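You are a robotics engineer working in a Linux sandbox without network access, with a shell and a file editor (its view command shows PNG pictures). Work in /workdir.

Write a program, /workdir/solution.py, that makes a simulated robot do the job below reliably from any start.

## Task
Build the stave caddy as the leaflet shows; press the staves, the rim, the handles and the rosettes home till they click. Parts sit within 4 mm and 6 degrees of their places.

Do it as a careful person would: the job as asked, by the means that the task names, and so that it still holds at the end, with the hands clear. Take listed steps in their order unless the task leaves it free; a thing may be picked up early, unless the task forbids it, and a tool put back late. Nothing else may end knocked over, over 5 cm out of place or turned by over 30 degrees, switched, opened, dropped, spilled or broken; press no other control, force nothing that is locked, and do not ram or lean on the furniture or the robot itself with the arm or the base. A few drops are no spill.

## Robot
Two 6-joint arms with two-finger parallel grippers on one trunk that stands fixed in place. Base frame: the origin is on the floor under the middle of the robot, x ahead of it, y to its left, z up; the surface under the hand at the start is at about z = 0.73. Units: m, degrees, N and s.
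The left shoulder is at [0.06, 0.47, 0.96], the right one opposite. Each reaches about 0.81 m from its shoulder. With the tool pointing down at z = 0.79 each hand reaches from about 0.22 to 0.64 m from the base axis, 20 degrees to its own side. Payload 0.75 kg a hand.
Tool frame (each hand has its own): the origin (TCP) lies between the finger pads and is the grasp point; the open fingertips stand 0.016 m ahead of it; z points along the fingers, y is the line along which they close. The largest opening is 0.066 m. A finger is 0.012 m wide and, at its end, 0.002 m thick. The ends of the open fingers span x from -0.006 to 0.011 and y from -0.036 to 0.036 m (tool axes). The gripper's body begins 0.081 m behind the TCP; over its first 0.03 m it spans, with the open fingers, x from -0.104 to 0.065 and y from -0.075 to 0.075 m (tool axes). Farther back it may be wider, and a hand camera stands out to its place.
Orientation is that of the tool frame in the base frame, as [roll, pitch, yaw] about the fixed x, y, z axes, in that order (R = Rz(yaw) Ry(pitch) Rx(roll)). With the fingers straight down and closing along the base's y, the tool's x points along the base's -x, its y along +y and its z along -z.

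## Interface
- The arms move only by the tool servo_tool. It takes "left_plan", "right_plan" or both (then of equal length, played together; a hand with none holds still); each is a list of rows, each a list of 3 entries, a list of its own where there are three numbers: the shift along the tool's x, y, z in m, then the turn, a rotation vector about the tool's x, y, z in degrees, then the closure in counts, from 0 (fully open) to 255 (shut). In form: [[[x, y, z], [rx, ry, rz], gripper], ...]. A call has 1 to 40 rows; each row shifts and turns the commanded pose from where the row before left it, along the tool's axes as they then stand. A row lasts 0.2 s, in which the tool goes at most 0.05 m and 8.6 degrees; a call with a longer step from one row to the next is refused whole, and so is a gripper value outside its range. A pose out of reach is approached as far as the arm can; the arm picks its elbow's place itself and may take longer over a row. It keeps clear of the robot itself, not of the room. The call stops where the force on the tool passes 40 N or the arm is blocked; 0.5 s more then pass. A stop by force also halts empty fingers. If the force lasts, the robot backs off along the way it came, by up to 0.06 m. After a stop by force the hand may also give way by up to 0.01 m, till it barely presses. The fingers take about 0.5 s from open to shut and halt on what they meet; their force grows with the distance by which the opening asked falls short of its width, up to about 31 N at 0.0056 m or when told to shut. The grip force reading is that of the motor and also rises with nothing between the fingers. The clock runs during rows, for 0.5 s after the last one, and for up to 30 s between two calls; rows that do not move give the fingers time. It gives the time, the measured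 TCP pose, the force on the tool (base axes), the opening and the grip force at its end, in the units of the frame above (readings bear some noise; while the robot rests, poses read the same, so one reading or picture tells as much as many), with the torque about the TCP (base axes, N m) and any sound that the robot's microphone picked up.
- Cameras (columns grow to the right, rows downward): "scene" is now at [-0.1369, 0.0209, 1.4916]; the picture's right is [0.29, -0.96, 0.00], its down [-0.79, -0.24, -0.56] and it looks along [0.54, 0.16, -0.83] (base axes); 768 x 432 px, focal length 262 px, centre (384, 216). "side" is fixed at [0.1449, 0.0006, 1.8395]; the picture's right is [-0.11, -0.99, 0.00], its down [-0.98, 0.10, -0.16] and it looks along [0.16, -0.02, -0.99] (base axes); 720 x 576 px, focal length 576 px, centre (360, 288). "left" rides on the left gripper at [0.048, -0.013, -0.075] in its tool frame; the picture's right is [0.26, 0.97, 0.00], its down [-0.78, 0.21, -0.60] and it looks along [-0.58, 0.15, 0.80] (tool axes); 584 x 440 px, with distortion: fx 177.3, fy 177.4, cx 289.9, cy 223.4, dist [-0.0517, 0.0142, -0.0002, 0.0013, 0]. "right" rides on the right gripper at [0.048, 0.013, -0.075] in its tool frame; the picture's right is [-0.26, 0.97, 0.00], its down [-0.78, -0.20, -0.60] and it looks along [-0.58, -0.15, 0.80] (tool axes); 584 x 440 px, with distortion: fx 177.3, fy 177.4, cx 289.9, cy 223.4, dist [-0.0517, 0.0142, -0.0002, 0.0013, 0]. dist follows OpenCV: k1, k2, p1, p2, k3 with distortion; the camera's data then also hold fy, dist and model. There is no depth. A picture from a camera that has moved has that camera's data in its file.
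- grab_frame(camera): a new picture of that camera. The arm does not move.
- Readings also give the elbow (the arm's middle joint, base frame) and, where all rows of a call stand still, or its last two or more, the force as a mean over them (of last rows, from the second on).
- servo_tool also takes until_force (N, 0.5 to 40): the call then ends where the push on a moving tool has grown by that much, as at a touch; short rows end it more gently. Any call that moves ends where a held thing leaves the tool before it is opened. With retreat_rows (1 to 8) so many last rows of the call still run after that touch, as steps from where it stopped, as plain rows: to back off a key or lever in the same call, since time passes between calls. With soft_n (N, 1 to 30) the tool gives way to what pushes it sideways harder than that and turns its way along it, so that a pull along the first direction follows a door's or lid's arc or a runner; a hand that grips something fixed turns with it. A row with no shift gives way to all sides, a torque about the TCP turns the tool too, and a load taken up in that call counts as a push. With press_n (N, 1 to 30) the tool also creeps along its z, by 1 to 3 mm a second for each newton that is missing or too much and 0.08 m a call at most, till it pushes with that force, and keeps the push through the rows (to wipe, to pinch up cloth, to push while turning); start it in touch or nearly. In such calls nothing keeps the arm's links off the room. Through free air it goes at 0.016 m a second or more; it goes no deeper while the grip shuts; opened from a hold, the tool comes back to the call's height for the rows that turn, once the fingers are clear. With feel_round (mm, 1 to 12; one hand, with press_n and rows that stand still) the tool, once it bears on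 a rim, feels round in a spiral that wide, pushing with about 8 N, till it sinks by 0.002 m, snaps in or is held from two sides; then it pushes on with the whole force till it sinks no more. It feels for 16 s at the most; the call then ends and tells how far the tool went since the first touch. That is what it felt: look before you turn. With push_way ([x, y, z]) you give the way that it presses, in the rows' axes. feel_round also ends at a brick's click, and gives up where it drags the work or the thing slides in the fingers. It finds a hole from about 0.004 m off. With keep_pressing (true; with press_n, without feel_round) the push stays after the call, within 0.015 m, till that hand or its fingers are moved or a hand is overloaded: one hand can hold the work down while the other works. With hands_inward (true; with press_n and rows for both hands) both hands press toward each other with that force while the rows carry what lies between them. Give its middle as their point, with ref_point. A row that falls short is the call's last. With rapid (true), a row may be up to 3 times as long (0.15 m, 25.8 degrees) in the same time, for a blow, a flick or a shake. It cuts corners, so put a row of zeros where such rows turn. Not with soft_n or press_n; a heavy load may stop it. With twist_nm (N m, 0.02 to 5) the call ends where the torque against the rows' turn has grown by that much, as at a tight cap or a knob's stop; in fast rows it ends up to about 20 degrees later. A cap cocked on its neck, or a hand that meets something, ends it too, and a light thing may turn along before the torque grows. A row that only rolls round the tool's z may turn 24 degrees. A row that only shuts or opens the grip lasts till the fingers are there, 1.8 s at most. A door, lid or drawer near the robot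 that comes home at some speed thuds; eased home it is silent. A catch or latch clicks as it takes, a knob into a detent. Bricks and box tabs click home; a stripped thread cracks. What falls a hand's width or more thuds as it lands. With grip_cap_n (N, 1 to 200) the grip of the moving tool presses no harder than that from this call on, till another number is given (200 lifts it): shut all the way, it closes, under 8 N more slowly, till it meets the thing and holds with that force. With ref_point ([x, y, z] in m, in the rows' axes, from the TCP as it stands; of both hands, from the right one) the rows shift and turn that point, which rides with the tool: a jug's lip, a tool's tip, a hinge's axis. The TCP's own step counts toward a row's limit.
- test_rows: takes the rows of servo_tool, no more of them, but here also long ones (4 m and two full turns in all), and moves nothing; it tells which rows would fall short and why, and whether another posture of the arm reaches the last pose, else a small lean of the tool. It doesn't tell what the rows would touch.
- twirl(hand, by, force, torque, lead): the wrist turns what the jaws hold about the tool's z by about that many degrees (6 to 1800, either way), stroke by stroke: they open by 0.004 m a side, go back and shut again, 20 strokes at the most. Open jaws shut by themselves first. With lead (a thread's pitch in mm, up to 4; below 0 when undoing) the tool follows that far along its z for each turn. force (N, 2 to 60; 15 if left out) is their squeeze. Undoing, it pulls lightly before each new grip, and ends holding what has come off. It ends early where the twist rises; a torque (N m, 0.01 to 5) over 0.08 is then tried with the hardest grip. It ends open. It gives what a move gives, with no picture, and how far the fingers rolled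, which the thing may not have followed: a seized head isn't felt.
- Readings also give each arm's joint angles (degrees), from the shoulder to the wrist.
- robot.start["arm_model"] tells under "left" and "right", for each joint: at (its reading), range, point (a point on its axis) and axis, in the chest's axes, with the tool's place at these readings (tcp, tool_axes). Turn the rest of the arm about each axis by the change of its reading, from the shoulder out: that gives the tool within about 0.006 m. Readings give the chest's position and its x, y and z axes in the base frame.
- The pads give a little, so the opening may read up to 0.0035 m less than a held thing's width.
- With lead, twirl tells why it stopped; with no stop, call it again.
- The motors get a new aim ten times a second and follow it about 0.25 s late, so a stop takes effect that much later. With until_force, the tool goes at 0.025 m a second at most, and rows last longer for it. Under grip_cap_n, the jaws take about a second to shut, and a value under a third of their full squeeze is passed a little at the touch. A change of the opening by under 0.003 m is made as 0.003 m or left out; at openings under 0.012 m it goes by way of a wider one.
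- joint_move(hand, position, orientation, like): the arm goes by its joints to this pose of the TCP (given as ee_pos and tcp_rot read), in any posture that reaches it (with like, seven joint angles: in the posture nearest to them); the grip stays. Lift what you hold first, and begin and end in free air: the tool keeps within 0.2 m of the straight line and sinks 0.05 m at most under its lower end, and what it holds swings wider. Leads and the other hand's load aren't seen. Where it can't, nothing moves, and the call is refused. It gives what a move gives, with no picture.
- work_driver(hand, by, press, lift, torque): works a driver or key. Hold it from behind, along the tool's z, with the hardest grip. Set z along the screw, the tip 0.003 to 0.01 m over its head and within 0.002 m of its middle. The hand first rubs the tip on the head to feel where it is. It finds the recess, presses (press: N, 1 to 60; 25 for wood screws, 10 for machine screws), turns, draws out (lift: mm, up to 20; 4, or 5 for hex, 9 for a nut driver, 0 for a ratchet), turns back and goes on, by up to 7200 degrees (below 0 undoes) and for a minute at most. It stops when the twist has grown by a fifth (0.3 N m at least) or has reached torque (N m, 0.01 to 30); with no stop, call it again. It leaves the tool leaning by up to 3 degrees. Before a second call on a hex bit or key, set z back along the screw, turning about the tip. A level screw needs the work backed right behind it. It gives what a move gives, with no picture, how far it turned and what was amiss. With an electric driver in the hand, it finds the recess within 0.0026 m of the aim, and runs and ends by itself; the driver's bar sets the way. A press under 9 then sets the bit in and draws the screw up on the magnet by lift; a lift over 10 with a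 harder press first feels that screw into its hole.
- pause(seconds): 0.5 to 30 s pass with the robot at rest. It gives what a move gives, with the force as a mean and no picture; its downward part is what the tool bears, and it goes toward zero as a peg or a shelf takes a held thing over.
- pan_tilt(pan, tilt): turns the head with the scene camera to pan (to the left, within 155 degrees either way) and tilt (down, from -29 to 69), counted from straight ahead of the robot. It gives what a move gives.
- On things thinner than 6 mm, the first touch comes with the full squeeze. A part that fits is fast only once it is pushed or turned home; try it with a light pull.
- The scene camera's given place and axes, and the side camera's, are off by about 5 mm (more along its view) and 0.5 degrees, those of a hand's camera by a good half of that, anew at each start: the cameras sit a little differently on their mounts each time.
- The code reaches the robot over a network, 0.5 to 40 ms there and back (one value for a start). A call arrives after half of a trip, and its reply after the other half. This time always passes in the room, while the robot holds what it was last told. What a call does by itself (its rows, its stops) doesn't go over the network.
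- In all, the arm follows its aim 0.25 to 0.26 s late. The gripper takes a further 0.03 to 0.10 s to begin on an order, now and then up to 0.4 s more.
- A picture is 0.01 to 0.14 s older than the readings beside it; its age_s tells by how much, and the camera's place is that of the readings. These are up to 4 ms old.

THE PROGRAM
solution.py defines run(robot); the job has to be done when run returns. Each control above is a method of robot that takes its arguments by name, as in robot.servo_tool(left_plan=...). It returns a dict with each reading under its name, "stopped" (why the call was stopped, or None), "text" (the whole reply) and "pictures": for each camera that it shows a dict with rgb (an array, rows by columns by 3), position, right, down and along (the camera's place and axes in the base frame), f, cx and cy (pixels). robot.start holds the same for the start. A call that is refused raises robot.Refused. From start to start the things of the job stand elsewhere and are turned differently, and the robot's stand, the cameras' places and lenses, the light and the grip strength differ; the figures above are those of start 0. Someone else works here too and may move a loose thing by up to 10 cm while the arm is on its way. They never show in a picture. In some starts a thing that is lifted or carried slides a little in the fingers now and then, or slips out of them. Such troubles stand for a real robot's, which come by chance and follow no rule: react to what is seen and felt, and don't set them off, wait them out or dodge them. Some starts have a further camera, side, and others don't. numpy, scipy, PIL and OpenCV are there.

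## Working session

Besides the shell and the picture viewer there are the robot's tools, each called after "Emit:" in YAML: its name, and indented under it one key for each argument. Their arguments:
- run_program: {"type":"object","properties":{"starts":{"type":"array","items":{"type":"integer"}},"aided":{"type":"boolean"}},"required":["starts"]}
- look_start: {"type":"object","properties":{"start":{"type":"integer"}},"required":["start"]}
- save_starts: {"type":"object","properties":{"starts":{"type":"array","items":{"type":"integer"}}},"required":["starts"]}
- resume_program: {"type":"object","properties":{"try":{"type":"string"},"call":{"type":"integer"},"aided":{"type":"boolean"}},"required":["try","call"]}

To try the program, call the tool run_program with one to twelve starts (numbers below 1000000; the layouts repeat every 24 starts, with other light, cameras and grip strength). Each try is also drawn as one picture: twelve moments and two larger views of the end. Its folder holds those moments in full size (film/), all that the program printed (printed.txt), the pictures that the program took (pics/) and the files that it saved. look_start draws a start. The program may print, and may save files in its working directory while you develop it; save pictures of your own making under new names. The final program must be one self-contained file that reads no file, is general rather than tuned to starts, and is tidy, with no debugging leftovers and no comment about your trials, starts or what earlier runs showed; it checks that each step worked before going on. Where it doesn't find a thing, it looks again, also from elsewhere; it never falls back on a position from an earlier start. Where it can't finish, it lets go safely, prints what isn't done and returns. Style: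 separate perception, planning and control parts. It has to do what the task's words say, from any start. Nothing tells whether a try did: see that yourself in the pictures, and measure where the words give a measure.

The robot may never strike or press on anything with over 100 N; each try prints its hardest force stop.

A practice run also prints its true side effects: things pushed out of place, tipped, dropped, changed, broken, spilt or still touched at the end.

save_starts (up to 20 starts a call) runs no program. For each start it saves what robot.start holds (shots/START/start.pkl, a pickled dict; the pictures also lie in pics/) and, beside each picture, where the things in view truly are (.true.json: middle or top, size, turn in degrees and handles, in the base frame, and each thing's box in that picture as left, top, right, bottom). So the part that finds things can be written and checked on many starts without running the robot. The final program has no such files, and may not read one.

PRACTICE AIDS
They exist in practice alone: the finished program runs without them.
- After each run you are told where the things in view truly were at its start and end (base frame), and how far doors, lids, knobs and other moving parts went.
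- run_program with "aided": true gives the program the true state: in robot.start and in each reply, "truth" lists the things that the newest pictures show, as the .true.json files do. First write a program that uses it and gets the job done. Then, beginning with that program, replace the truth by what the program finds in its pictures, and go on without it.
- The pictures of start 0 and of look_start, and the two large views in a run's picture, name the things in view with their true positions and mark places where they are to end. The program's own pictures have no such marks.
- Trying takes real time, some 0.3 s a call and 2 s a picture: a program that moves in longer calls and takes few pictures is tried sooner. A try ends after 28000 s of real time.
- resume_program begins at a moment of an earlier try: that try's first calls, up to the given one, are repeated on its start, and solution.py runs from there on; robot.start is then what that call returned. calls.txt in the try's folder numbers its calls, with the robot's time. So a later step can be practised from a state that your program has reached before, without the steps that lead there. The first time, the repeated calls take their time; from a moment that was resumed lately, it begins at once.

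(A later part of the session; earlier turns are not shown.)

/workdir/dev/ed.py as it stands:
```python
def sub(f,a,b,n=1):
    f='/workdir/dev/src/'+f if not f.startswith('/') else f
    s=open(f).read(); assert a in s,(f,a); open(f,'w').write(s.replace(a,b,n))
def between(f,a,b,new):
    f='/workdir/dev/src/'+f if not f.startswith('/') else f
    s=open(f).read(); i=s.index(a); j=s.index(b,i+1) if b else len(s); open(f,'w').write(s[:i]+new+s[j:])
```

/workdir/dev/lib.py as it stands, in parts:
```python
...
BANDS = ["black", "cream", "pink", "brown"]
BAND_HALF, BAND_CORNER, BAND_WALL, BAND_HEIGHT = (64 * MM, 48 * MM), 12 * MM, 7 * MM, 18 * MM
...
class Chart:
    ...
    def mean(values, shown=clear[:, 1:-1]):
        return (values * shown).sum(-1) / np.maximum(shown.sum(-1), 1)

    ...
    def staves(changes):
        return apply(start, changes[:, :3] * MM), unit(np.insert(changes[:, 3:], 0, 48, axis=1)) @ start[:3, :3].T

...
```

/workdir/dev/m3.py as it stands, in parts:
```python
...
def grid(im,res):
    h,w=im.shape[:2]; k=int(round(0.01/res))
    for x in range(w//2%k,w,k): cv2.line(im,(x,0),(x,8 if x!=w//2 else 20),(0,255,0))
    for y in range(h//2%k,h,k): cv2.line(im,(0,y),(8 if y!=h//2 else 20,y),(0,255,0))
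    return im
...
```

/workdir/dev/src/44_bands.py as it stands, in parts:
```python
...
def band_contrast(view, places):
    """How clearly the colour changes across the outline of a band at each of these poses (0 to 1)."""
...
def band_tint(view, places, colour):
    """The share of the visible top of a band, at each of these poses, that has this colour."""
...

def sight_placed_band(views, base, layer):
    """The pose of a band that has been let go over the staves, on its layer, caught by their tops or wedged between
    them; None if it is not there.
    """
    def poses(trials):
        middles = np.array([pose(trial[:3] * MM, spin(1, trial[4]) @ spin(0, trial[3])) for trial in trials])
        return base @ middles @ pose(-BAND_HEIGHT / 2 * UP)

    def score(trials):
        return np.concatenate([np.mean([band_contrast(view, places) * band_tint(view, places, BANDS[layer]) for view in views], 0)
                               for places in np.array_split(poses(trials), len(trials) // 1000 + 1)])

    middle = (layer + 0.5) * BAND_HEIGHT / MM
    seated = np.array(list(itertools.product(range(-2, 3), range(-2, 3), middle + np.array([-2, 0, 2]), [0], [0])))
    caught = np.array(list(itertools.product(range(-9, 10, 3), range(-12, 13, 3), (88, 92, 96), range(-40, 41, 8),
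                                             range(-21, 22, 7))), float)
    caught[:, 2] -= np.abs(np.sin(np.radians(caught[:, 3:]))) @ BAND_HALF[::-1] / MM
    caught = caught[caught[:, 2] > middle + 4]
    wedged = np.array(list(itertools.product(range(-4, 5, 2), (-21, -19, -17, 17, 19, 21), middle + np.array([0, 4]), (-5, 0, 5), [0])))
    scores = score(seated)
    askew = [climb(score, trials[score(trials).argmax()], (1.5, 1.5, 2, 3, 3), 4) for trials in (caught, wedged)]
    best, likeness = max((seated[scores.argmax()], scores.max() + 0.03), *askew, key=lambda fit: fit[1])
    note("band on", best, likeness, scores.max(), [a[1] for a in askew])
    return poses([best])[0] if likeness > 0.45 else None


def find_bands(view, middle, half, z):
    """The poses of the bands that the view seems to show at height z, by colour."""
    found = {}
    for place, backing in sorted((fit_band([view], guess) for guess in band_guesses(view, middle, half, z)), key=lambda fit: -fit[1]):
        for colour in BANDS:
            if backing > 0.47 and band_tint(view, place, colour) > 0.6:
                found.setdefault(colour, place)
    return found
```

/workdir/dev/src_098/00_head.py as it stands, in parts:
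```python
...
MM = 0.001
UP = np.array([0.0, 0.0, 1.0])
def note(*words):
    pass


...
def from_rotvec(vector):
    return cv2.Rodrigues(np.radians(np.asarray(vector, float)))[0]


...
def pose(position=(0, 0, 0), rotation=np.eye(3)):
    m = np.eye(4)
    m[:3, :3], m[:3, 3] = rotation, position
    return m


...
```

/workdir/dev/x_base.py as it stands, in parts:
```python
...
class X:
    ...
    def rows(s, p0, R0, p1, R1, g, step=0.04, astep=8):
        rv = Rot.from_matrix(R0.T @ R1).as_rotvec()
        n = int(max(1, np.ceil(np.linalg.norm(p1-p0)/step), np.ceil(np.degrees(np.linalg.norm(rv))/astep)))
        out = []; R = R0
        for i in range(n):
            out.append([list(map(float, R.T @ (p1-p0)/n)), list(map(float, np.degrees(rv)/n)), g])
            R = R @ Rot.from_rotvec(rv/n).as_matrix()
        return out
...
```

```bash
cd /workdir/dev; cat off.py; cat multi.py; cat e32.py e30.py; grep -n "def climb" -A16 src/*.py
```

```text
from lib import *
import pickle,json,glob,os,time
np.set_printoptions(suppress=True,linewidth=220,precision=2)
def rundir(r): return r if os.path.isdir(r) else sorted(glob.glob(f'/workdir/runs/{r}*'))[0]
import functools
@functools.lru_cache(64)
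def rec(r):
    R=pickle.load(open(rundir(r)+'/rec.pkl','rb'))
    for h in ('left','right'):
        fs=sorted((f for f in glob.glob(f'{rundir(r)}/pics/*_{h}.png') if not os.path.basename(f).startswith('000')),key=lambda f:int(os.path.basename(f).split('_')[0]))
        vs=[d for d in R['views'] if d['hand']==h]
        for d,f in zip(vs[::-1],fs[::-1]): d['file']=f
    return R
LENS=dict(f=177.3,fy=177.4,cx=289.9,cy=223.4,dist=[-0.0517,0.0142,-0.0002,0.0013,0])
import geo
_p=geo.start(0)['pictures']['right']; LENS={k:_p[k] for k in LENS}
def chain_of(d):
    ch=Chain(d['hand']); ch.offsets=d['offsets']; ch.mount_error=d['mount']; return ch
def load(r,d,ch=None):
    rgb=cv2.imread(d['file'])[...,::-1]
    ch=ch or chain_of(d)
    v=View(dict(LENS,rgb=rgb),ch.true_pose(d['joints'])@ch.mount(),d['joints'],d['width']); mask_fingers(v,ch.mount()); (d["width"]>0.06 and mask_platform(v)); v.n=d['n']; v.truth=d.get('truth'); v.chain=ch; v.hand=d['hand']
    return v
def getview(r,n,ch=None): return load(r,[d for d in rec(r)['views'] if d['n']==n][0],ch)
def bgr(v): return np.ascontiguousarray(np.clip(v.rgb if hasattr(v,'rgb') else v,0,255).astype(np.uint8)[...,::-1])
def draw(v,pts=(),scale=2,colour=(0,255,0),im=None,r=1):
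    if im is None: im=cv2.resize(bgr(v),None,fx=scale,fy=scale,interpolation=cv2.INTER_CUBIC)
    for u in v.project(np.asarray(pts).reshape(-1,3)) if len(pts) else []:
        if np.abs(u).max()<2000: cv2.circle(im,tuple(int(round(c*16)) for c in (u+0.5)*scale-0.5),r*16,colour,-1,cv2.LINE_AA,4)
    return im
def ortho(v,frame,hx,hy,res=0.25e-3):
    xs=np.arange(-hx,hx,res)+res/2; ys=np.arange(-hy,hy,res)+res/2
    P=np.stack(np.broadcast_arrays(xs[None,:],-ys[:,None],0.),-1)
    u=v.project(apply(frame,P)).astype(np.float32)
    return cv2.remap(bgr(v),u,None,cv2.INTER_CUBIC)
from mont import mont
def things(name,truth): return [t for t in truth or [] if name in t['name']]
import lib as _lib
class _U(pickle.Unpickler):
    def persistent_load(self,i): return None
    def find_class(self,m,n): return getattr(_lib,n) if hasattr(_lib,n) and isinstance(getattr(_lib,n),type) and not m.startswith(('numpy','scipy')) else super().find_class(m,n)
def ck(r,n): return _U(open(rundir(r)+'/ck_%d.pkl'%n,'rb')).load()

def pick_case(robot):
    best = None
    for run_, n, what in CASES:
        path = '/workdir/runs/%s/ck_%d.pkl' % (run_, n)
        job = restore(robot, path)
        r = max((job.left.reply, job.right.reply), key=lambda r: r["time_s"])
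        d = sum(np.linalg.norm(np.subtract(r[k], robot.start[k])) for k in ("left_ee_pos", "right_ee_pos")) * 1000 + abs(r["time_s"] - robot.start["time_s"]) / 20
        if best is None or d < best[0]: best = (d, path, what)
    log("case", *best)
    return restore(robot, best[1]), best[2]
@guarded
def run(robot):
    job, what = pick_case(robot)
    exec(what, globals(), dict(job=job, robot=robot))
_tr = Trouble.__init__; LOST = [0]
def _trouble2(self, *a):
    _tr(self, *a); LOST[0] += "to be seen" in a[0] and "fingers" not in a[0]
    if LOST[0] > 3: raise SystemError
Trouble.__init__ = _trouble2
_sits = Job.band_sits
def band_sits(self, arm):
    r = _sits(self, arm)
    on = [t for t in things("band") if np.linalg.norm(t["centre"][:2] - self.places["base"][:2, 3]) < 0.04]
    if (on or Spy.truth) and things("base"):
        good = len(on) == self.layers + 1 and all(t["tilt"] < 4 and np.linalg.norm(np.subtract(t["centre"], things("base")[0]["centre"])[:2]) < 0.004 for t in on) and max(t["centre"][2] for t in on) < self.layer_height(1)
        log("TRUTH", r, good, [(t["centre"], t["yaw"], t["tilt"]) for t in on[-1:]] if not good else "")
        if not good and len(on) > self.layers: checkpoint(self, "hung")
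    return r
Job.band_sits = band_sits
_ck = checkpoint
def checkpoint(job, tag):
    if tag != "low": _ck(job, tag)
_back = Job.back_off
def back_off(self, arm):
    _back(self, arm); checkpoint(self, "trouble")
Job.back_off = back_off
_lay = Job.lay_pad
def lay_pad(self): checkpoint(self, "centred"); _lay(self); checkpoint(self, "pad")
Job.lay_pad = lay_pad
_rim = Job.fit_on_rim
def fit_on_rim(self): _rim(self); checkpoint(self, "rim")
Job.fit_on_rim = fit_on_rim
def lying(): return [(t["centre"], t["yaw"], t["tilt"]) for t in things("stave") if t["centre"][2] < 0.78 or t["tilt"] > 5]
_seek = Job.seek_stave
def seek_stave(self):
    checkpoint(self, "seek")
    try: return _seek(self)
    finally:
        b = things("base"); log("TRUTH lying", lying(), "offset", b and self.places["base"][:2, 3] - b[0]["centre"][:2])
Job.seek_stave = seek_stave
run = guarded(run)
src/40_edges.py:51:def climb(score, start, steps, rounds=5):
src/40_edges.py-52-    """Searches ever finer grids about the best parameters so far; returns them and their score."""
src/40_edges.py-53-    best, steps = np.array(start, float), np.array(steps, float)
src/40_edges.py-54-    reach = range(-2, 3) if len(best) <= 3 else range(-1, 2)
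src/40_edges.py-55-    grid = np.array(list(itertools.product(reach, repeat=len(best))))
src/40_edges.py-56-    for _ in range(rounds):
src/40_edges.py-57-        trials = best + grid * steps
src/40_edges.py-58-        scores = score(trials)
src/40_edges.py-59-        best, steps = trials[scores.argmax()], steps * (0.5 if len(best) <= 3 else 0.7)
src/40_edges.py-60-    return best, scores.max()
src/40_edges.py-61-
src/40_edges.py-62-
src/40_edges.py-63-def laid_out(trials, points, shift=True):
src/40_edges.py-64-    """A model's points (or, without shift, its directions) for each trial of x, y and yaw."""
src/40_edges.py-65-    turned = (points[:, 0] + 1j * points[:, 1]) * np.exp(1j * np.radians(trials[:, 2:3]))
src/40_edges.py-66-    if shift:
src/40_edges.py-67-        turned = turned + trials[:, :1] + 1j * trials[:, 1:2]
```

```bash
cd /workdir/dev; sed -n '1,100p;465,641p' src/80_steps.py
```

```text
# ======================================================================================
# The job: its steps
# ======================================================================================

TCP = np.zeros(3)
TRIES = 14
BAND_PLAY, BAND_PINCH = 0.5 * MM, 0.5 * MM
TRIAL_SHIFTS = [(-0.4, 0), (-0.4, 0), (-1.9, 0), (1.1, 0), (-0.4, 1.5), (-0.4, -1.5)]


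class Job(Scout):
    @property
    def clicks(self):
        return self.left.clicks + self.right.clicks

    @property
    def clicked(self):
        """Whether a click has been heard since the present part was taken."""
        return self.clicks > self.earlier_clicks

    def persist(self, arm, take, put, sits):
        """Takes a part and puts it in its place, again and again until it sits there."""
        self.misses, self.offered, self.earlier_clicks = 0, False, self.clicks
        for self.tries in range(TRIES):
            reason = "the part does not come to sit right"
            try:
                if not arm.holds:
                    take(arm)
                    self.earlier_clicks = self.clicks
                put(arm)
            except Trouble as trouble:
                reason = str(trouble)
                self.back_off(arm)
            if not arm.holds and sits(arm):
                return
        raise Trouble(reason)

    def back_off(self, arm):
        """Takes the hand straight up, with empty fingers a little apart; starts anew if it is stopped."""
        for _ in range(3):
            with contextlib.suppress(Trouble):
                arm.relax()
                if not arm.holds:
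                    arm.grip(min(arm.width + 8 * MM, OPEN))
                arm.rise(max(self.crossing(arm) - arm.target[2, 3], 0), stride=0.02)
                return
        raise Trouble("the %s hand does not come clear" % arm.name)

    def push_home(self, arm, tool, point, depth, opening, firmly=True):
        """Pushes the load into its holes, from a pose at their mouths, and lets go once it has sunk by depth.

        It is not pressed where the hand has landed wide; after each miss it is aimed a little differently.
        """
        mouth, self.offered = apply(tool, point), True
        ahead, aside = TRIAL_SHIFTS[self.misses % len(TRIAL_SHIFTS)]
        aim = shifted(tool, spin(2, bearing(mouth - arm.chain.shoulder)) @ (ahead, aside, 0) * MM)
        for _ in range(4):
            arm.settle(shifted(aim, 4.5 * MM * UP), point, within=MM, tries=3)
            before = arm.at(point) - apply(aim, point)  # dev
            arm.move(shifted(aim, -3 * MM * UP), stride=0.003, free=False)
            miss = arm.at(point) - apply(aim, point)
            note("land", before / MM, miss / MM)
            if miss[2] < -0.7 * MM or np.linalg.norm(miss[:2]) < 1.4 * MM:
                break
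            arm.move(shifted(aim, 8 * MM * UP), stride=0.004, free=False)
        for followed, deeper in (((1.5 if firmly else 0.3) * MM, 1.2 * depth), (0.8 * depth, 2.2 * depth)):
            if not self.clicked and arm.at(point)[2] < mouth[2] - followed:
                arm.move(shifted(aim, -deeper * UP), stride=0.003, free=False)
        if firmly and not self.clicked:
            arm.press(aim, point, 16, mouth[2] - 0.018, mouth[2] - depth)
        note("try", ahead, aside, before / MM, miss / MM, (arm.at(point) - mouth) / MM, arm.force)
        sunk = mouth[2] - arm.at(point)[2]
        if not self.clicked and sunk < depth:
            self.misses += 1
            arm.move(shifted(aim, 0.012 * UP), stride=0.004, free=False)
            if not self.rimmed or sunk < 0.8 * MM or self.spot_caddy(arm.past_load(arm.look())):
                raise Trouble("the part has missed its hole")
            # The caddy has come along, so the pin is in its hole after all.
            note("STUCK")
            arm.move(shifted(aim, -2 * MM * UP), stride=0.003, free=False)
        arm.grip(opening)

    def tap_home(self, arm, point, place, blocks, give):
        """Sets the shut fingertips on a point, draws it over its place and presses; returns whether it bore them."""
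        tool, tip = tapping_pose(arm.chain, point, blocks)
        arm.travel(shifted(tool, 6 * MM * UP), max(tool[2, 3] + 0.02, arm.target[2, 3]), 0)
        arm.settle(shifted(tool, 4 * MM * UP), tip, within=MM)
        arm.move(shifted(tool, -3 * MM * UP), stride=0.003, free=False)
        arm.bear(tool, tip, 5)
        if not self.clicked:
            arm.press(shifted(tool, place - point), tip, 31, point[2] - give)
        bore = arm.at(tip)[2] > point[2] - give
        arm.rise(0.025)
        return bore

    # The base

    def centre_base(self):
            note("tapped", self.clicked, firm, absent)
        self.upended = firm == 2 and not self.clicked and "stave" in self.places and self.tries < TRIES - 5
        self.standing[self.hole] = offered and absent < 2 and not self.upended
        return self.standing[self.hole]

    # The bands

    def slip_on_bands(self):
        self.park(self.right)
        while self.layers < len(BANDS):
            self.colour = BANDS[self.layers]
            self.persist(self.left, self.take_band, self.put_band, self.band_sits)
            self.layers += 1
            checkpoint(self, "band")
        self.park(self.left)

    def band_places(self, depth):
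        """The poses of a band whose underside is so far below the staves' tops."""
        return either_way(levelled(self.places["base"], STAVE_TOP - depth))

    def take_band(self, arm):
        ends = self.band_places(0.012), self.stave_blocks(), 0.05
        if self.caught is not None:
            return self.free_band(arm, *plan_hooking(arm.chain, self.caught, self.stave_blocks(), ends)[1:3])
        _, grip, band, _ = plan_hooking(arm.chain, self.seek_band(self.colour), self.band_blocks(), ends)
        note("band grip", band[:3, 3] / MM, tilt_of(band), 180 - tilt_of(grip), grip[:3, 3] / MM)
        arm.travel(shifted(band @ grip, 0.07 * UP), SAFE_HEIGHT, 0.04)
        seen, backing = fit_band([arm.look().shrunk(2)], band)
        note("band again", (seen - band)[:3, 3] / MM, backing)
        if backing < 0.4:
            raise Trouble("the band is no longer where it was")
        self.hook(arm, seen, grip)
        self.lift_clear(arm)

    def free_band(self, arm, grip, band):
        """Lifts off a band that has caught on the staves' tops."""
        note("free", band[2, :2], grip[:3, 3] / MM, 180 - tilt_of(grip), ease(arm.chain, band @ grip, 0.022, self.stave_blocks()))
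        arm.travel(shifted(band @ grip, 0.04 * band[:3, 2]), SAFE_HEIGHT, 0.022)
        self.hook(arm, band, grip)
        arm.rise(STAVE_TOP + 0.02 - apply(band, np.vstack(BAND_BODY))[:, 2].min(), stride=0.006)
        arm.taken_at = easiest(arm.chain, [place @ grip for place in either_way(self.places[self.colour])], 0.022)

    def hook(self, arm, band, grip):
        """A grip would squash a band. So the fingers leave its wall some play, and roll until it hangs in them."""
        self.reach_for(arm, shifted(band, 4 * MM * band[:3, 2]), grip, 0.022, 0.018 * band[:3, 2])
        arm.move(band @ grip, stride=0.003, free=False)
        arm.taken_at, miss = band @ grip, apply(inverse(band @ grip), arm.at(TCP))
        note("band reached", miss / MM)
        grip = grip @ pose(miss * [1, 0, 1])
        self.leave_play(arm)
        droop = np.degrees(np.arctan((arm.width - BAND_WALL) / (16 * MM)))
        arm.move(band @ about_wall(droop + 5) @ grip, stride=0.003, free=False)
        note("rolled", arm.width)
        if arm.width < BAND_WALL - BAND_PINCH:
            arm.grip(0.022)
            raise Trouble("the fingers pinch the band")
        arm.hooking, arm.load, arm.load_bodies = arm.closure, inverse(about_wall(droop) @ grip), BAND_BODY

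    def leave_play(self, arm):
        """Shuts the fingers on a band's wall, which they do only roughly, until they leave it the right play."""
        width = BAND_WALL + BAND_PLAY
        for attempt in range(9):
            arm.grip(width)
            note("band play", arm.width, width)
            excess = arm.width - BAND_WALL - BAND_PLAY
            if arm.holds:
                break
            if -0.6 * MM < excess < (0.35 + 0.1 * attempt) * MM:
                return
            width = BAND_WALL + BAND_PLAY - np.clip(0.3 * excess, -0.25 * MM, 0.25 * MM)
            arm.grip(0.014)
        arm.grip(0.022)
        raise Trouble("the fingers pinch the band")

    def reach_for(self, arm, part, grip, width, offset):
        """Comes to a part from this offset, with the fingers so far apart; returns the grip that it has got to."""
        tool = arm.taken_at = part @ grip
        arm.closure = closure_for(width)
        arm.move(shifted(tool, offset), stride=0.02)
        arm.settle(shifted(tool, offset), within=1.2 * MM, tries=3)
        arm.move(tool, stride=0.008)
        miss = apply(inverse(tool), arm.at(TCP))
        note("reached", miss / MM)
        if np.linalg.norm(miss) > 7 * MM:
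            raise Trouble("the fingers have met something")
        return grip @ pose(miss * [1, 0, 1])

    def close_on(self, arm, grip, bodies):
        """Shuts the fingers on a part that they have reached with this grip."""
        arm.load, arm.load_bodies = inverse(grip), bodies
        arm.grip(0)
        note("closed", arm.width)
        if not arm.holds:
            raise Trouble("the part is not in the fingers")

    def set_down(self, arm, tool):
        """Lets go of the load at this pose of the tool."""
        above = shifted(tool, (max(PLATFORM_EDGE + 0.1 - tool[0, 3], 0), 0, 0.04))
        arm.travel(above, self.crossing(arm))
        arm.move(shifted(tool, 0.02 * UP), shifted(tool, MM * UP), stride=0.008, free=False)
        arm.grip(min(arm.width + 0.016, OPEN))
        arm.rise(0.04)

    def put_back(self, arm):
        self.set_down(arm, arm.taken_at)

    def lift_clear(self, arm):
        """Lifts the load off the tray; where the robot's platform stands out over it, it is drawn forward first."""
        corners, start = apply(arm.tool @ arm.load, np.vstack(arm.load_bodies)), arm.target
        forward = PLATFORM_EDGE + 0.02 - corners[:, 0].min()
        if forward > 0.005:
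            lift = np.clip(PLATFORM_FACE[0] + 2 * MM - corners[:, 2].max(), 0.01, 0.03)
            arm.move(shifted(start, lift * UP), shifted(start, (forward, 0, lift)), stride=0.012, free=False)
        arm.rise(start[2, 3] + 0.03 - arm.target[2, 3])

    def hover(self, arm, places, blocks=()):
        """Holds the load at the easiest of these poses and takes a picture."""
        tool = easiest(arm.chain, [place @ inverse(arm.load) for place in places], arm.width, blocks, 0.02)
        arm.travel(tool, max(tool[2, 3], self.crossing(arm)))
        return arm.look()

    def confirm_caddy(self, arm, view, needed=True):
        """Notes where a view past the load shows the base.

        If a needed view does not show it, or if it seems to have moved (one hole is easily taken for the next),
        the base is sought from elsewhere, and a second try makes do with that.
        """
        known, tool = self.places["base"], arm.target
        seen = self.spot_caddy(arm.past_load(view))
        if (needed and not seen) or apart(known, self.places["base"]) > 0.012:
            self.seek_caddy(arm)
            if not self.tries or apart(known, self.places["base"]) > 4 * MM:
                raise Trouble("the base is no longer where it was")
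            arm.travel(tool, self.crossing(arm))

    def put_band(self, arm):
        """Hooks the band's far corner over the staves, draws it back until the near one clears them, and lowers it."""
        views, tools, taken, self.offered = [], [], arm.load, True
        near = np.sign(inverse(taken)[:3, 3]) * [1, 1, 0]

        def sight(view):
            views.append(view)
            tools.append(arm.tool)
            arm.load, contrast = sight_held_band(views, tools, taken)
            if contrast < 0.52 or arm.width < BAND_WALL - BAND_PINCH:
                self.set_down(arm, shifted(arm.taken_at, 0.022 * UP))
                raise Trouble("the band does not hang right in the fingers")
            self.confirm_caddy(arm, view)

        def held_at(drawn, up, tilt):
            band = turned_like(self.band_places(0)[0], arm.tool @ arm.load)
            turn = from_rotvec(tilt * np.cross(near, UP) * [1, 0.6, 0])
            return band @ pose((drawn * near + up * UP) * MM, turn) @ inverse(arm.load)

        sight(self.hover(arm, self.band_places(-0.035)))
        arm.move(held_at(-3, 18, 8))
        sight(arm.look())
        arm.settle(held_at(-3, 13, 8), arm.load[:3, 3], within=0.8 * MM)
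        checkpoint(self, "low")
        for stage in [held_at(-3, 0, 8)], [held_at(-1, -1, 8)], [held_at(-1, -6, 4), held_at(-0.5, -13, 1)]:
            arm.move(*stage, stride=0.003, free=False)
            note("stage", apply(inverse(held_at(0, 0, 0) @ arm.load), apply(arm.tool, arm.load[:3, 3])) / MM * (near + UP))
            checkpoint(self, "low")
        arm.grip(0.03)
        arm.rise(0.05)

    def band_sits(self, arm):
        """Whether the band lies level round the staves; one that has caught on them is noted."""
        arm.closure, views = 0, []
        while self.offered and len(views) < 2:
            views.append(self.past_staves(self.seek_caddy(arm)))
            band = sight_placed_band(views, self.places["base"], self.layers)
            sits = band is not None and tilt_of(band) < 4 and gap(band, levelled(self.places["base"], self.layer_height()))[0] < 9 * MM
            self.caught = None if sits else band
            if sits:
                return True
        return False
```

```bash
cd /workdir/dev; grep -n "def caught_grips" -A40 src/60_plan.py; grep -n "def " src/60_plan.py; grep -n "def past_staves" -A16 src/70_job.py;  grep -n "def seek_band" -A25 src/70_job.py
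```

```text
18:def hand_points(width):
33:    def __init__(self, place, half, top, radius=0.0, wall=None):
36:    def distance(self, points):
45:def post(point, radius, top):
49:def surroundings(place):
57:def clearance(tool, width, blocks):
62:def ease(chain, tool, width, blocks=(), lift=0.0):
71:def best_transfer(chain, grips, width, starts, ends):
78:    def choose(grip, places, blocks, lift):
91:def twist(chain, tool):
96:def either_way(place):
100:def any_way(place):
104:def grip_at(place, rotation, point):
109:def lowest_corner(lean):
114:def viewpoint(chain, target, distance, turn=0.0, lean=0.0, side=0.0, floor=SAFE_HEIGHT):
126:def work_spot(points, room, base):
131:    def nearest(ideal, wanted):
139:def plan_haul(chain, start, end):
153:def pad_grips(shifts=(0, -12, 12, -24, 24), leans=range(-30, 31, 6)):
159:def roomier_place(chain, pad, blocks):
161:    def merit(change):
171:def plan_slide(chain, start, end, blocks):
173:    def merit(plan):
182:def band_grips(shifts):
188:def plan_hooking(chain, band, blocks, ends):
193:    def plan(place):
201:def rim_grips():
208:def handle_grips():
213:def rosette_grips():
219:def overhead_grips(tilt):
225:def prone_grips():
231:def upturned_places(spots):
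236:def level_ways(place):
241:def handy_places(chain, rosette, spots, grips, width, blocks):
249:def stave_grip(chain, stations):
263:def lying_grip(along, lean, yaw=0):
268:def end_grips():
273:def cross_grips(shifts=range(-39, 40, 13), rolls=(0, -12, 12)):
279:def stave_beds(chain, spots, grips, blocks):
281:    def merit(place):
291:def upright_ways(chain, foot):
296:def easiest(chain, tools, width, blocks=(), lift=0.06):
301:def holding_pose(chain, top, load, blocks):
307:def tapping_pose(chain, point, blocks):
196:    def past_staves(self, view):
197-        """The view without what the standing staves hide."""
198-        return view.behind([apply(self.places["base"], STAVE_CORE + hole - HOLE_DEPTH * UP) for hole in STAVE_HOLES[self.standing]])
199-
200-    def past_upright(self, view):
201-        """The view without what the standing and the racked staves hide."""
202-        return self.past_staves(view).behind([apply(self.places["rack"], STAVE_CORE + foot) for foot in RACK_PLACES[self.racked]])
203-
204-    def all_round(self, arm, target, distance):
205-        """Views of a target from several sides, for finding a fallen stave."""
206-        arm.closure = 0
207-        views = (self.look_at(arm, target, distance, *how) for how in ALL_ROUND)
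208-        return [self.past_upright(view) for view in views if view is not None]
209-
210-    def seek_stave(self):
211-        """Finds a fallen stave, along the way from the rack to the base and then all about.
212-
246:    def seek_band(self, colour):
247-        """Finds a band in two views that agree, and notes the other bands that they show."""
248-        arm = self.left
249-        start = self.places[colour][:3, 3] if colour in self.places else np.array([*LEFT_SPOTS[0], TRAY])
250-        for view, spot in self.near(arm, start, LEFT_SPOTS + MIDDLE_SPOTS):
251-            band = self.note_bands(view, spot).get(colour)
252-            second = None if band is None else self.look_at(arm, band[:3, 3], 0.22, -25)
253-            again = second and self.note_bands(second, band[:2, 3]).get(colour)
254-            if again is not None and gap(turned_like(again, band), band)[0] < 0.012:
255-                self.places[colour] = fit_band([view, second], again)[0]
256-                return self.places[colour]
257-        raise Trouble("the %s band is not to be seen" % colour)
258-
259-    def note_bands(self, view, middle):
260-        """Notes the loose bands that a view shows, and returns them by colour."""
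261-        found = {colour: place for colour, place in find_bands(view, middle, 0.28, TRAY).items()
262-                 if gap(place, self.places["base"])[0] > 0.08}
263-        self.places.update(found)
264-        return found
265-
266-    def seek_rim(self):
267-        base = self.places["base"]
268-        for view, _ in self.near(self.right, self.places["rim"][:3, 3], [base[:2, 3]] + RIGHT_SPOTS + MIDDLE_SPOTS):
269-            rim = find_rim(view, base)
270-            if rim is not None:
271-                self.places["rim"] = levelled(rim, rim[2, 3]) if tilt_of(rim) < 4 else rim
```

```bash
cd /workdir/dev; grep -l sight_placed_band *.py /tmp/*.py; grep -n "BAND_HALF" src/05_kit.py; cat devlog.py | head -120; grep -c "band on" ../runs/09[5-8]*/log.txt | head -50; grep -h "TRUTH False\|TRUTH True False" ../runs/0[7-9]*/log.txt | grep -v "False \[\]" | wc -l
```

```text
lib.py
lib_old.py
q19.py
tidy_080.py
tidy_097.py
/tmp/bs3.py
/tmp/final.py
36:BAND_HALF, BAND_CORNER, BAND_WALL, BAND_HEIGHT = (64 * MM, 48 * MM), 12 * MM, 7 * MM, 18 * MM

# ---------------- development harness (not part of the final program) ----------------
import pickle, time, os, traceback
np.set_printoptions(suppress=True, linewidth=200, precision=2)
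LOG = open("log.txt", "w")
REC = dict(calls=[], views=[], notes=[])
def log(*a):
    print("[%d]" % Spy.n, *a, file=LOG); LOG.flush()
class Spy:
    n = 0
    truth = {}
    def __init__(self, robot):
        self.r = robot; self.start = robot.start; self.Refused = robot.Refused
        Spy.truth = robot.start.get("truth"); Spy.last_truth = Spy.truth
    def __getattr__(self, name):
        def call(**kw):
            r = getattr(self.r, name)(**kw); Spy.n += 1
            if r.get("truth") and name == "grab_frame": Spy.last_truth = r["truth"]
            REC["calls"].append((Spy.n, name, {k: v for k, v in kw.items() if not k.endswith("_plan")}, {k: v for k, v in r.items() if k not in ("pictures",)}))
            extra = [l for l in r.get("text", "").split("\n") if l and not l.startswith(("left_", "right_", "time_s", "chest", "head pan", "right joints", "left joints", "stops so far")) and l.strip()]
            if name != "grab_frame" and extra: log("   >>", " | ".join(extra)[:300])
            return r
        return call
_look, _send = Arm.look, Arm.send
def look(self, *a, **k):
    v = _look(self, *a, **k); v.n = Spy.n; v.truth = Spy.last_truth
    REC["views"].append(dict(n=Spy.n, hand=self.name, joints=v.joints, width=v.width, camera=v.camera, offsets=self.chain.offsets.copy(), mount=self.chain.mount_error.copy(), truth=Spy.last_truth))
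    return v
def send(self, aims, *a, **k):
    try: _send(self, aims, *a, **k)
    finally: REC["notes"].append(("send", Spy.n, self.name, np.array(aims), self.aim.copy(), self.joints.copy(), self.goal.copy(), self.trail.copy(), self.trails.copy(), None, self.force.copy(), self.width))
Arm.look, Arm.send = look, send
def save_rec(): pickle.dump(REC, open("rec.pkl", "wb"))
def things(name, truth=None): return [t for t in (truth or Spy.last_truth or []) if name in t["name"]]

def checkpoint(job, tag):
    log("checkpoint", tag)
    if tag != "ready": job = copy.copy(job); job.table_views = []; job.records = []; job.outlines = {}
    class P(pickle.Pickler):
        def persistent_id(self, o): return "robot" if isinstance(o, Spy) else None
        def reducer_override(self, o):
            if isinstance(o, View): return (View.__new__, (View,), {k: ({} if k == "cache" else v.astype(np.uint8) if k in ("rgb", "free") else v) for k, v in o.__dict__.items()})
            return NotImplemented
    import sys, types
    m = sys.modules.setdefault(__name__, types.ModuleType(__name__)); m.__dict__.update({k: v for k, v in globals().items() if isinstance(v, type)})
    with open("ck_%d.pkl" % Spy.n, "wb") as f: P(f).dump(job)
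def restore(robot, path):
    class U(pickle.Unpickler):
        def persistent_load(self, i): return robot
        def find_class(self, m, n): return globals()[n] if n in globals() and isinstance(globals()[n], type) and not m.startswith(("numpy", "scipy")) else super().find_class(m, n)
    Spy.n = int(path.split("_")[-1][:-4])
    job = U(open(path, "rb")).load()
    for _, v in getattr(job, "table_views", []): v.rgb, v.free = v.rgb.astype(np.float32), v.free.astype(np.float32)
    fresh = Job(robot)
    for o, f in ((job, fresh), (job.left, fresh.left), (job.right, fresh.right)):
        for k, v in f.__dict__.items(): o.__dict__.setdefault(k, v)
    return job

def state(a, tag=""):
    T = a.tool; r = a.reply
    log(tag, "p", T[:3, 3] * 1000, "err", (T - a.target)[:3, 3] * 1000, "F", a.force, "w", round(a.width * 1000, 1), "side", a.side_push[:2])
def observe(arm, c, d=0.2, z=0.83):
    out = bearing(c - arm.chain.shoulder)
    for lean in range(70, 0, -3):
        T = pose(np.array([c[0], c[1], z]) - d * heading(out), hand_down(out, lean))
        if arm.chain.margin(T) > 0: break
    log("observer lean", lean)
    arm.move(shifted(T, [0, 0, 0.05]), T)
def guarded(f):
    def run(robot):
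        robot = Spy(robot)
        try: f(robot)
        except SystemError: log('END')
        except Exception:
            log(traceback.format_exc()); print(traceback.format_exc()[-120:])
        finally: save_rec()
    return run
def note(*w): log(*[round(float(x), 3) if isinstance(x, (float, np.floating)) else np.array(x) if isinstance(x, list) else x for x in w])
def _trouble(self, *a): Exception.__init__(self, *a); log("TROUBLE", *a)
Trouble.__init__ = _trouble
../runs/095_start156/log.txt:0
../runs/095_start157/log.txt:0
../runs/095_start158/log.txt:0
../runs/095_start159/log.txt:0
../runs/095_start160/log.txt:0
../runs/095_start162/log.txt:0
../runs/095_start227/log.txt:0
../runs/096_start215/log.txt:4
../runs/096_start217/log.txt:6
../runs/096_start223/log.txt:4
../runs/096_start235/log.txt:4
../runs/096_start249/log.txt:4
../runs/096_start250/log.txt:4
../runs/096_start256/log.txt:12
../runs/096_start274/log.txt:4
../runs/096_start284/log.txt:8
../runs/096_start298/log.txt:6
../runs/096_start299/log.txt:12
../runs/096_start305/log.txt:4
../runs/098_start315/log.txt:6
../runs/098_start324/log.txt:6
../runs/098_start325/log.txt:4
../runs/098_start326/log.txt:4
../runs/098_start327/log.txt:6
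../runs/098_start328/log.txt:4
../runs/098_start329/log.txt:4
../runs/098_start330/log.txt:4
../runs/098_start331/log.txt:12
../runs/098_start332/log.txt:9
../runs/098_start333/log.txt:4
../runs/098_start334/log.txt:6
115
```

```bash
cd /workdir/dev; cat /tmp/bs3.py; grep -h -B3 "TRUTH False\|TRUTH True False" ../runs/09[6-8]*/log.txt | grep "TRUTH\|band on" | cut -c1-220
```

```text
from off import *
import lib
D=pickle.load(open('/tmp/bs.pkl','rb'))
def job(x):
    d,n,layers,base,backing,kind,top,b=x
    v=getview(d,n)
    v=v.behind([apply(base, STAVE_CORE + hole - HOLE_DEPTH * UP) for hole in STAVE_HOLES])
    out=[]; lib.note=lambda *w: out.append(w)
    band=sight_placed_band([v],base,layers)
    r='absent' if band is None else 'good' if tilt_of(band)<4 and band[2,3]<BASE_TOP+(layers+.5)*BAND_HEIGHT else 'hung'
    return kind,r,os.path.basename(d),n,layers,round(backing,2),out[0][1:]
from multiprocessing import Pool
with Pool(2) as p: Rs=p.map(job,D)
for r in Rs:
    if r[0]!=r[1]: print(r)
for k in ('good','hung','absent'): print(k,np.sort([r[6][1] for r in Rs if r[0]==k])[[0,1,2,-3,-2,-1]])
[555] TRUTH False False [([0.308, 0.004, 0.757], 169.0, 0)]
[577] TRUTH False False [([0.308, 0.004, 0.757], 169.0, 0)]
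[592] TRUTH False False [([0.308, 0.004, 0.757], 169.0, 0)]
[619] band on [ 1.  0. 27.  0.  0.] 0.281 0.251 [0.27 0.17]
[621] band on [-2.  0. 25.  0.  0.] 0.281 0.251 [0.24 0.16]
[621] TRUTH False False [([0.308, 0.004, 0.757], 169.0, 0)]
[480] TRUTH False False [([0.299, -0.022, 0.757], 172.0, 0)]
[451] TRUTH False False []
[497] TRUTH False False [([0.36, -0.014, 0.757], 167.0, 0)]
[543] TRUTH False False [([0.362, -0.014, 0.775], 167.0, 0)]
[562] TRUTH False False [([0.362, -0.014, 0.775], 167.0, 0)]
[579] TRUTH False False [([0.362, -0.014, 0.775], 167.0, 0)]
[514] TRUTH False False [([0.4, -0.021, 0.775], -13.0, 0)]
[537] TRUTH False False [([0.4, -0.021, 0.775], -13.0, 0)]
[558] TRUTH False False [([0.4, -0.021, 0.775], -13.0, 0)]
[576] TRUTH False False [([0.4, -0.021, 0.775], -13.0, 0)]
[537] TRUTH False False [([0.308, 0.004, 0.775], -4.0, 0)]
[472] TRUTH False False [([0.314, -0.023, 0.757], -13.0, 0)]
[499] band on [ 2. -2. 29.  0.  0.] 0.404 0.374 [0.39 0.29]
[501] band on [-1. -2. 29.  0.  0.] 0.376 0.346 [0.34 0.28]
[501] TRUTH False False [([0.314, -0.023, 0.757], -13.0, 0)]
[522] band on [ -7.95   4.5   51.03  35.   -24.63] 0.387 0.335 [0.39 0.28]
[524] band on [-2. -2. 29.  0.  0.] 0.355 0.325 [0.34 0.28]
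[524] TRUTH False False [([0.314, -0.023, 0.757], -13.0, 0)]
[552] band on [ -9.06   4.28  52.01  35.44 -26.1 ] 0.391 0.352 [0.39 0.29]
[554] band on [-1. -2. 29.  0.  0.] 0.361 0.331 [0.34 0.28]
[554] TRUTH False False [([0.314, -0.023, 0.757], -13.0, 0)]
[579] band on [ 2. -2. 29.  0.  0.] 0.378 0.348 [0.37 0.29]
[581] band on [-1. -2. 29.  0.  0.] 0.368 0.338 [0.34 0.28]
[581] TRUTH False False [([0.314, -0.023, 0.757], -13.0, 0)]
[475] band on [ -5.94  12.54  44.6  -41.53 -12.53] 0.101 0.0 [0.1  0.01]
[477] band on [ -5.49  15.8   44.6  -45.1  -11.  ] 0.105 0.0 [0.1  0.03]
[477] TRUTH False False [([0.301, -0.027, 0.775], 170.0, 0)]
[494] band on [  0.22  12.73  45.68 -38.97  -7.  ] 0.084 0.0 [0.08 0.01]
[496] band on [  2.3   15.8   44.28 -44.47   0.6 ] 0.096 0.0 [0.1  0.02]
[496] TRUTH False False [([0.301, -0.027, 0.775], 170.0, 0)]
[451] band on [  1.05  11.04  63.37  -3.   -22.03] 0.078 0.0 [0.08 0.03]
[453] band on [  0.    11.46  66.46  -1.93 -23.1 ] 0.068 0.0 [0.07 0.03]
[453] TRUTH False False []
[469] TRUTH False False []
[493] band on [ -7.72   6.22  58.33 -40.    -6.56] 0.257 0.123 [0.26 0.15]
[495] band on [ -5.33   9.    48.66 -40.    -7.  ] 0.225 0.121 [0.23 0.17]
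[495] TRUTH False False []
[519] band on [ -6.99   4.5   62.46 -43.    -3.44] 0.203 0.073 [0.2  0.14]
[521] band on [ -3.     9.    40.56 -40.   -11.  ] 0.182 0.088 [0.18 0.14]
[521] TRUTH False False []
[540] band on [ 10.72   5.94  37.9  -46.13  26.1 ] 0.243 0.054 [0.24 0.14]
[542] band on [  5.2    8.49  31.5  -43.13 -26.54] 0.199 0.06 [0.2  0.14]
[542] TRUTH False False []
[612] band on [ -8.49 -12.67  44.34  30.66 -22.07] 0.175 0.106 [0.18 0.15]
[614] band on [-5.2  -6.45 42.48 19.34 27.13] 0.191 0.122 [0.19 0.16]
[614] TRUTH False False [([0.308, -0.021, 0.757], -10.0, 0)]
[569] TRUTH False False [([0.311, 0.016, 0.775], -13.0, 0)]
[588] TRUTH False False [([0.311, 0.016, 0.775], -13.0, 0)]
[609] TRUTH False False [([0.311, 0.016, 0.775], -13.0, 0)]
[636] band on [  1.75  15.8   50.37 -46.57   5.53] 0.11 0.0 [0.11 0.03]
[638] band on [  4.56  15.8   49.35 -45.1    8.66] 0.099 0.0 [0.1  0.04]
[638] TRUTH False False [([0.311, 0.016, 0.775], -13.0, 0)]
[468] band on [  3.   -13.05  50.06  39.1    2.93] 0.362 0.326 [0.36 0.31]
[470] band on [ 0.  0. 27.  0.  0.] 0.334 0.304 [0.3  0.25]
[470] TRUTH False False [([0.312, -0.022, 0.757], 169.0, 0)]
[551] TRUTH False False [([0.313, -0.022, 0.793], -11.0, 0)]
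[520] TRUTH False False [([0.352, -0.021, 0.775], 168.0, 0)]
[560] TRUTH False False [([0.307, -0.027, 0.793], -13.0, 0)]
[431] band on [-8.01  2.27 57.01 41.53 10.44] 0.176 0.0 [0.18 0.07]
[433] band on [-4.95 -2.49 42.77 41.03  8.9 ] 0.133 0.0 [0.13 0.08]
[433] TRUTH False False []
[513] TRUTH False False [([0.359, -0.026, 0.775], -13.0, 0)]
[450] band on [-5.01  0.   52.03 40.   -7.4 ] 0.213 0.036 [0.21 0.07]
[452] band on [-5.01 -0.54 49.61 44.47 10.4 ] 0.167 0.02 [0.17 0.06]
[452] TRUTH False False []
[510] band on [  1.28   1.95  59.97  17.93 -18.03] 0.346 0.311 [0.35 0.23]
[512] band on [ 1.  2. 29.  0.  0.] 0.329 0.299 [0.32 0.22]
[512] TRUTH False False [([0.359, -0.014, 0.757], 169.0, 0)]
[594] band on [ 11.55 -10.5   71.44   7.6  -22.53] 0.297 0.068 [0.3 0.2]
[596] band on [  9.25 -10.5   69.75   7.6  -26.5 ] 0.264 0.057 [0.26 0.17]
[596] TRUTH False False [([0.359, -0.015, 0.793], -12.0, 0)]
[619] band on [  8.94  -9.67  68.76   4.47 -25.66] 0.316 0.075 [0.32 0.21]
[621] band on [  8.71 -11.01  70.13   7.6  -26.54] 0.267 0.061 [0.27 0.17]
[621] TRUTH False False [([0.359, -0.015, 0.793], -12.0, 0)]
[496] band on [  2.49 -14.55  55.77  34.9    3.87] 0.386 0.299 [0.39 0.33]
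[498] band on [ -8.78  -9.73  55.71  26.1  -12.07] 0.367 0.238 [0.37 0.3 ]
[498] TRUTH False False [([0.311, -0.007, 0.816], 156.0, 41)]
[567] band on [ -9.    -8.49  55.68  24.   -14.  ] 0.354 0.164 [0.35 0.26]
[569] band on [ 11.55 -12.    62.56 -32.     2.1 ] 0.37 0.18 [0.37 0.26]
[569] TRUTH False False [([0.311, -0.007, 0.816], 156.0, 41)]
[638] band on [  9.51  -5.49  57.64 -40.     5.03] 0.402 0.262 [0.4  0.32]
[640] band on [  9.45 -12.    62.47 -33.93   4.9 ] 0.374 0.26 [0.37 0.32]
[640] TRUTH False False [([0.311, -0.007, 0.816], 156.0, 41)]
[709] band on [  1.5  -12.    49.97 -30.34  17.  ] 0.382 0.32 [0.38 0.35]
[711] band on [ -7.95 -15.29  50.7   32.   -11.  ] 0.398 0.249 [0.4 0.3]
[711] TRUTH False False [([0.311, -0.007, 0.816], 156.0, 41)]
[430] TRUTH False False [([0.3, -0.029, 0.757], 169.0, 0)]
[486] band on [  7.05 -12.45  47.35  43.13  12.1 ] 0.103 0.0 [0.1  0.06]
[488] band on [  6.45 -15.06  46.24  43.44  12.1 ] 0.096 0.0 [0.1  0.06]
[488] TRUTH False False [([0.299, -0.028, 0.775], -11.0, 0)]
```

```bash
cd /workdir/dev; grep -n "def from_rotvec" -A4 src/00_head.py; grep -n "itertools.product" src/*.py | cut -c1-170; cat > /tmp/e.py <<'E'
from ed import *
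between('44_bands.py','def sight_placed_band','def find_bands','''def askew_bands(middle):
    """Trial shifts and turns of a band whose middle belongs at this height over the base: caught by the staves' tops,
    propped on them with one corner down, and wedged between the staves.
    """
    caught = grid(range(-9, 10, 3), range(-12, 13, 3), (88, 92, 96), range(-40, 41, 8), range(-21, 22, 7), [0])
    caught[:, 2] -= np.abs(np.sin(np.radians(caught[:, 3:5]))) @ BAND_HALF[::-1] / MM
    turns = grid(range(-46, 47, 4), range(-34, 35, 4), range(-12, 13, 3))
    corners = np.sign(np.cross(turns, UP)) * (np.array([*BAND_HALF, 0]) - 0.3 * BAND_CORNER) / MM
    propped = np.hstack([middle * UP + corners - np.einsum("nij,nj->ni", from_rotvec(turns), corners), turns])
    wedged = grid(range(-4, 5, 2), (-21, -19, -17, 17, 19, 21), (middle, middle + 4), (-5, 0, 5), [0], [0])
    return caught[caught[:, 2] > middle + 4], propped[2 * propped[:, 2] - middle > 88], wedged


def sight_placed_band(views, base, layer):
    """The pose of a band that has been let go over the staves, on its layer or askew; None if it is not there."""
    def poses(trials):
        return base @ np.array([pose(trial[:3] * MM, from_rotvec(trial[3:])) for trial in trials]) @ pose(-BAND_HEIGHT / 2 * UP)

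    def score(trials):
        return np.concatenate([np.mean([band_contrast(view, places) * band_tint(view, places, BANDS[layer]) for view in views], 0)
                               for places in np.array_split(poses(trials), len(trials) // 1000 + 1)])

    middle = (layer + 0.5) * BAND_HEIGHT / MM
    seated = grid(range(-2, 3), range(-2, 3), (middle - 2, middle, middle + 2), [0], [0], [0])
    scores = score(seated)
    askew = [climb(score, trials[score(trials).argmax()], (1.5, 1.5, 2, 3, 3, 2), 4) for trials in askew_bands(middle)]
    best, likeness = max((seated[scores.argmax()], scores.max() + 0.03), *askew, key=lambda fit: fit[1])
    note("band on", best, likeness, scores.max(), [a[1] for a in askew])
    return poses([best])[0] if likeness > 0.45 else None


''')
sub('40_edges.py','''def climb(score''','''def grid(*ranges):
    """All combinations of these values, as rows."""
    return np.array(list(itertools.product(*ranges)), float)


def climb(score''')
sub('40_edges.py','''    grid = np.array(list(itertools.product(reach, repeat=len(best))))
    for _ in range(rounds):
        trials = best + grid * steps''','''    for _ in range(rounds):
        trials = best + grid(*[reach] * len(best)) * steps''')
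E
./py /tmp/e.py; grep -n "\bgrid\b" src/*.py | cut -c1-160
```

```text
41:def from_rotvec(vector):
42-    return cv2.Rodrigues(np.radians(np.asarray(vector, float)))[0]
43-
44-
45-def to_rotvec(matrix):
src/20_view.py:154:    for side, hull in itertools.product((-1, 1), FINGER_HULLS):
src/20_view.py:171:    shifts = np.array(list(itertools.product(range(-12, 13), repeat=3)), float)
src/35_calib.py:44:    face = np.array(list(itertools.product(range(-40, 41, 4), range(-26, 27, 4), [0]))) * MM
src/40_edges.py:55:    grid = np.array(list(itertools.product(reach, repeat=len(best))))
src/42_staves.py:53:    trials = np.array(list(itertools.product(*grid)), float)
src/44_bands.py:115:    trials = np.array(list(itertools.product(np.arange(-9.6, 9.7, 1.6), (-3, 0, 3, 6), range(-15, 16, 3), (0, 2, 4, 6, 9, 12))))
src/44_bands.py:146:    seated = np.array(list(itertools.product(range(-2, 3), range(-2, 3), middle + np.array([-2, 0, 2]), [0], [0])))
src/44_bands.py:147:    caught = np.array(list(itertools.product(range(-9, 10, 3), range(-12, 13, 3), (88, 92, 96), range(-40, 41, 8),
src/44_bands.py:151:    wedged = np.array(list(itertools.product(range(-4, 5, 2), (-21, -19, -17, 17, 19, 21), middle + np.array([0, 4]), (-5, 0, 5), [0])))
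src/46_rim.py:30:    trials = np.array(list(itertools.product(range(-8, 9, 2), range(-8, 9, 2), [0], [0], [0], range(-6, 7, 2))), float)
src/47_handle.py:113:        trials = list(itertools.product(range(-8, 9, 4), range(-8, 9, 4), ways))
src/48_caddy.py:17:    trials = np.array(list(itertools.product(np.arange(-9, 9.1, 1.5), np.arange(-9, 9.1, 1.5), (-2, 0, 2), [0])))
src/49_fallen.py:91:    trials = np.array(list(itertools.product(rises, rises, slides))) * MM
src/60_plan.py:26:        points += itertools.product(*(np.linspace(low, high, int((high - low) / 16) + 2) for low, high in box))
src/60_plan.py:117:    for back, extra in itertools.product((0, 0.03, 0.06, 0.1), sorted(range(-32, 60, 4), key=lambda e: abs(e - 1))):
src/60_plan.py:142:    for (a, b), lean in itertools.product(itertools.permutations(STAVE_HOLES, 2), (41, 36, 31)):
src/60_plan.py:168:    return moved(pad, max(itertools.product((0, 25, 50, 75), range(-60, 61, 30), range(-60, 61, 30)), key=merit))
src/60_plan.py:311:    for turn, lean in itertools.product(range(-60, 61, 15), range(0, 41, 8)):
src/82_top.py:218:        for arm, step in itertools.product((self.left, self.right), (self.back_off, self.put_back, self.park)):
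src/40_edges.py:51:def grid(*ranges):
src/40_edges.py:61:        trials = best + grid(*[reach] * len(best)) * steps
src/40_edges.py:76:    """A grid on a level plane, for looking at the table from straight above."""
src/42_staves.py:48:def fit_stave(views, ends, grid, spread, bare, with_foot=False):
src/42_staves.py:53:    trials = np.array(list(itertools.product(*grid)), float)
src/42_staves.py:81:    grid = [np.arange(-26, 26.1, 1), np.arange(-4, 4.1, 1), np.arange(-9, 9.1, 1), [0]]
src/42_staves.py:82:    foot, top, backing = fit_stave(views, ends, grid, (6, 1.5, 2, 0.5), 0.06, with_foot=True)
src/44_bands.py:137:    caught = grid(range(-9, 10, 3), range(-12, 13, 3), (88, 92, 96), range(-40, 41, 8), range(-21, 22, 7), [0])
src/44_bands.py:139:    turns = grid(range(-46, 47, 4), range(-34, 35, 4), range(-12, 13, 3))
src/44_bands.py:142:    wedged = grid(range(-4, 5, 2), (-21, -19, -17, 17, 19, 21), (middle, middle + 4), (-5, 0, 5), [0], [0])
src/44_bands.py:156:    seated = grid(range(-2, 3), range(-2, 3), (middle - 2, middle, middle + 2), [0], [0], [0])
```

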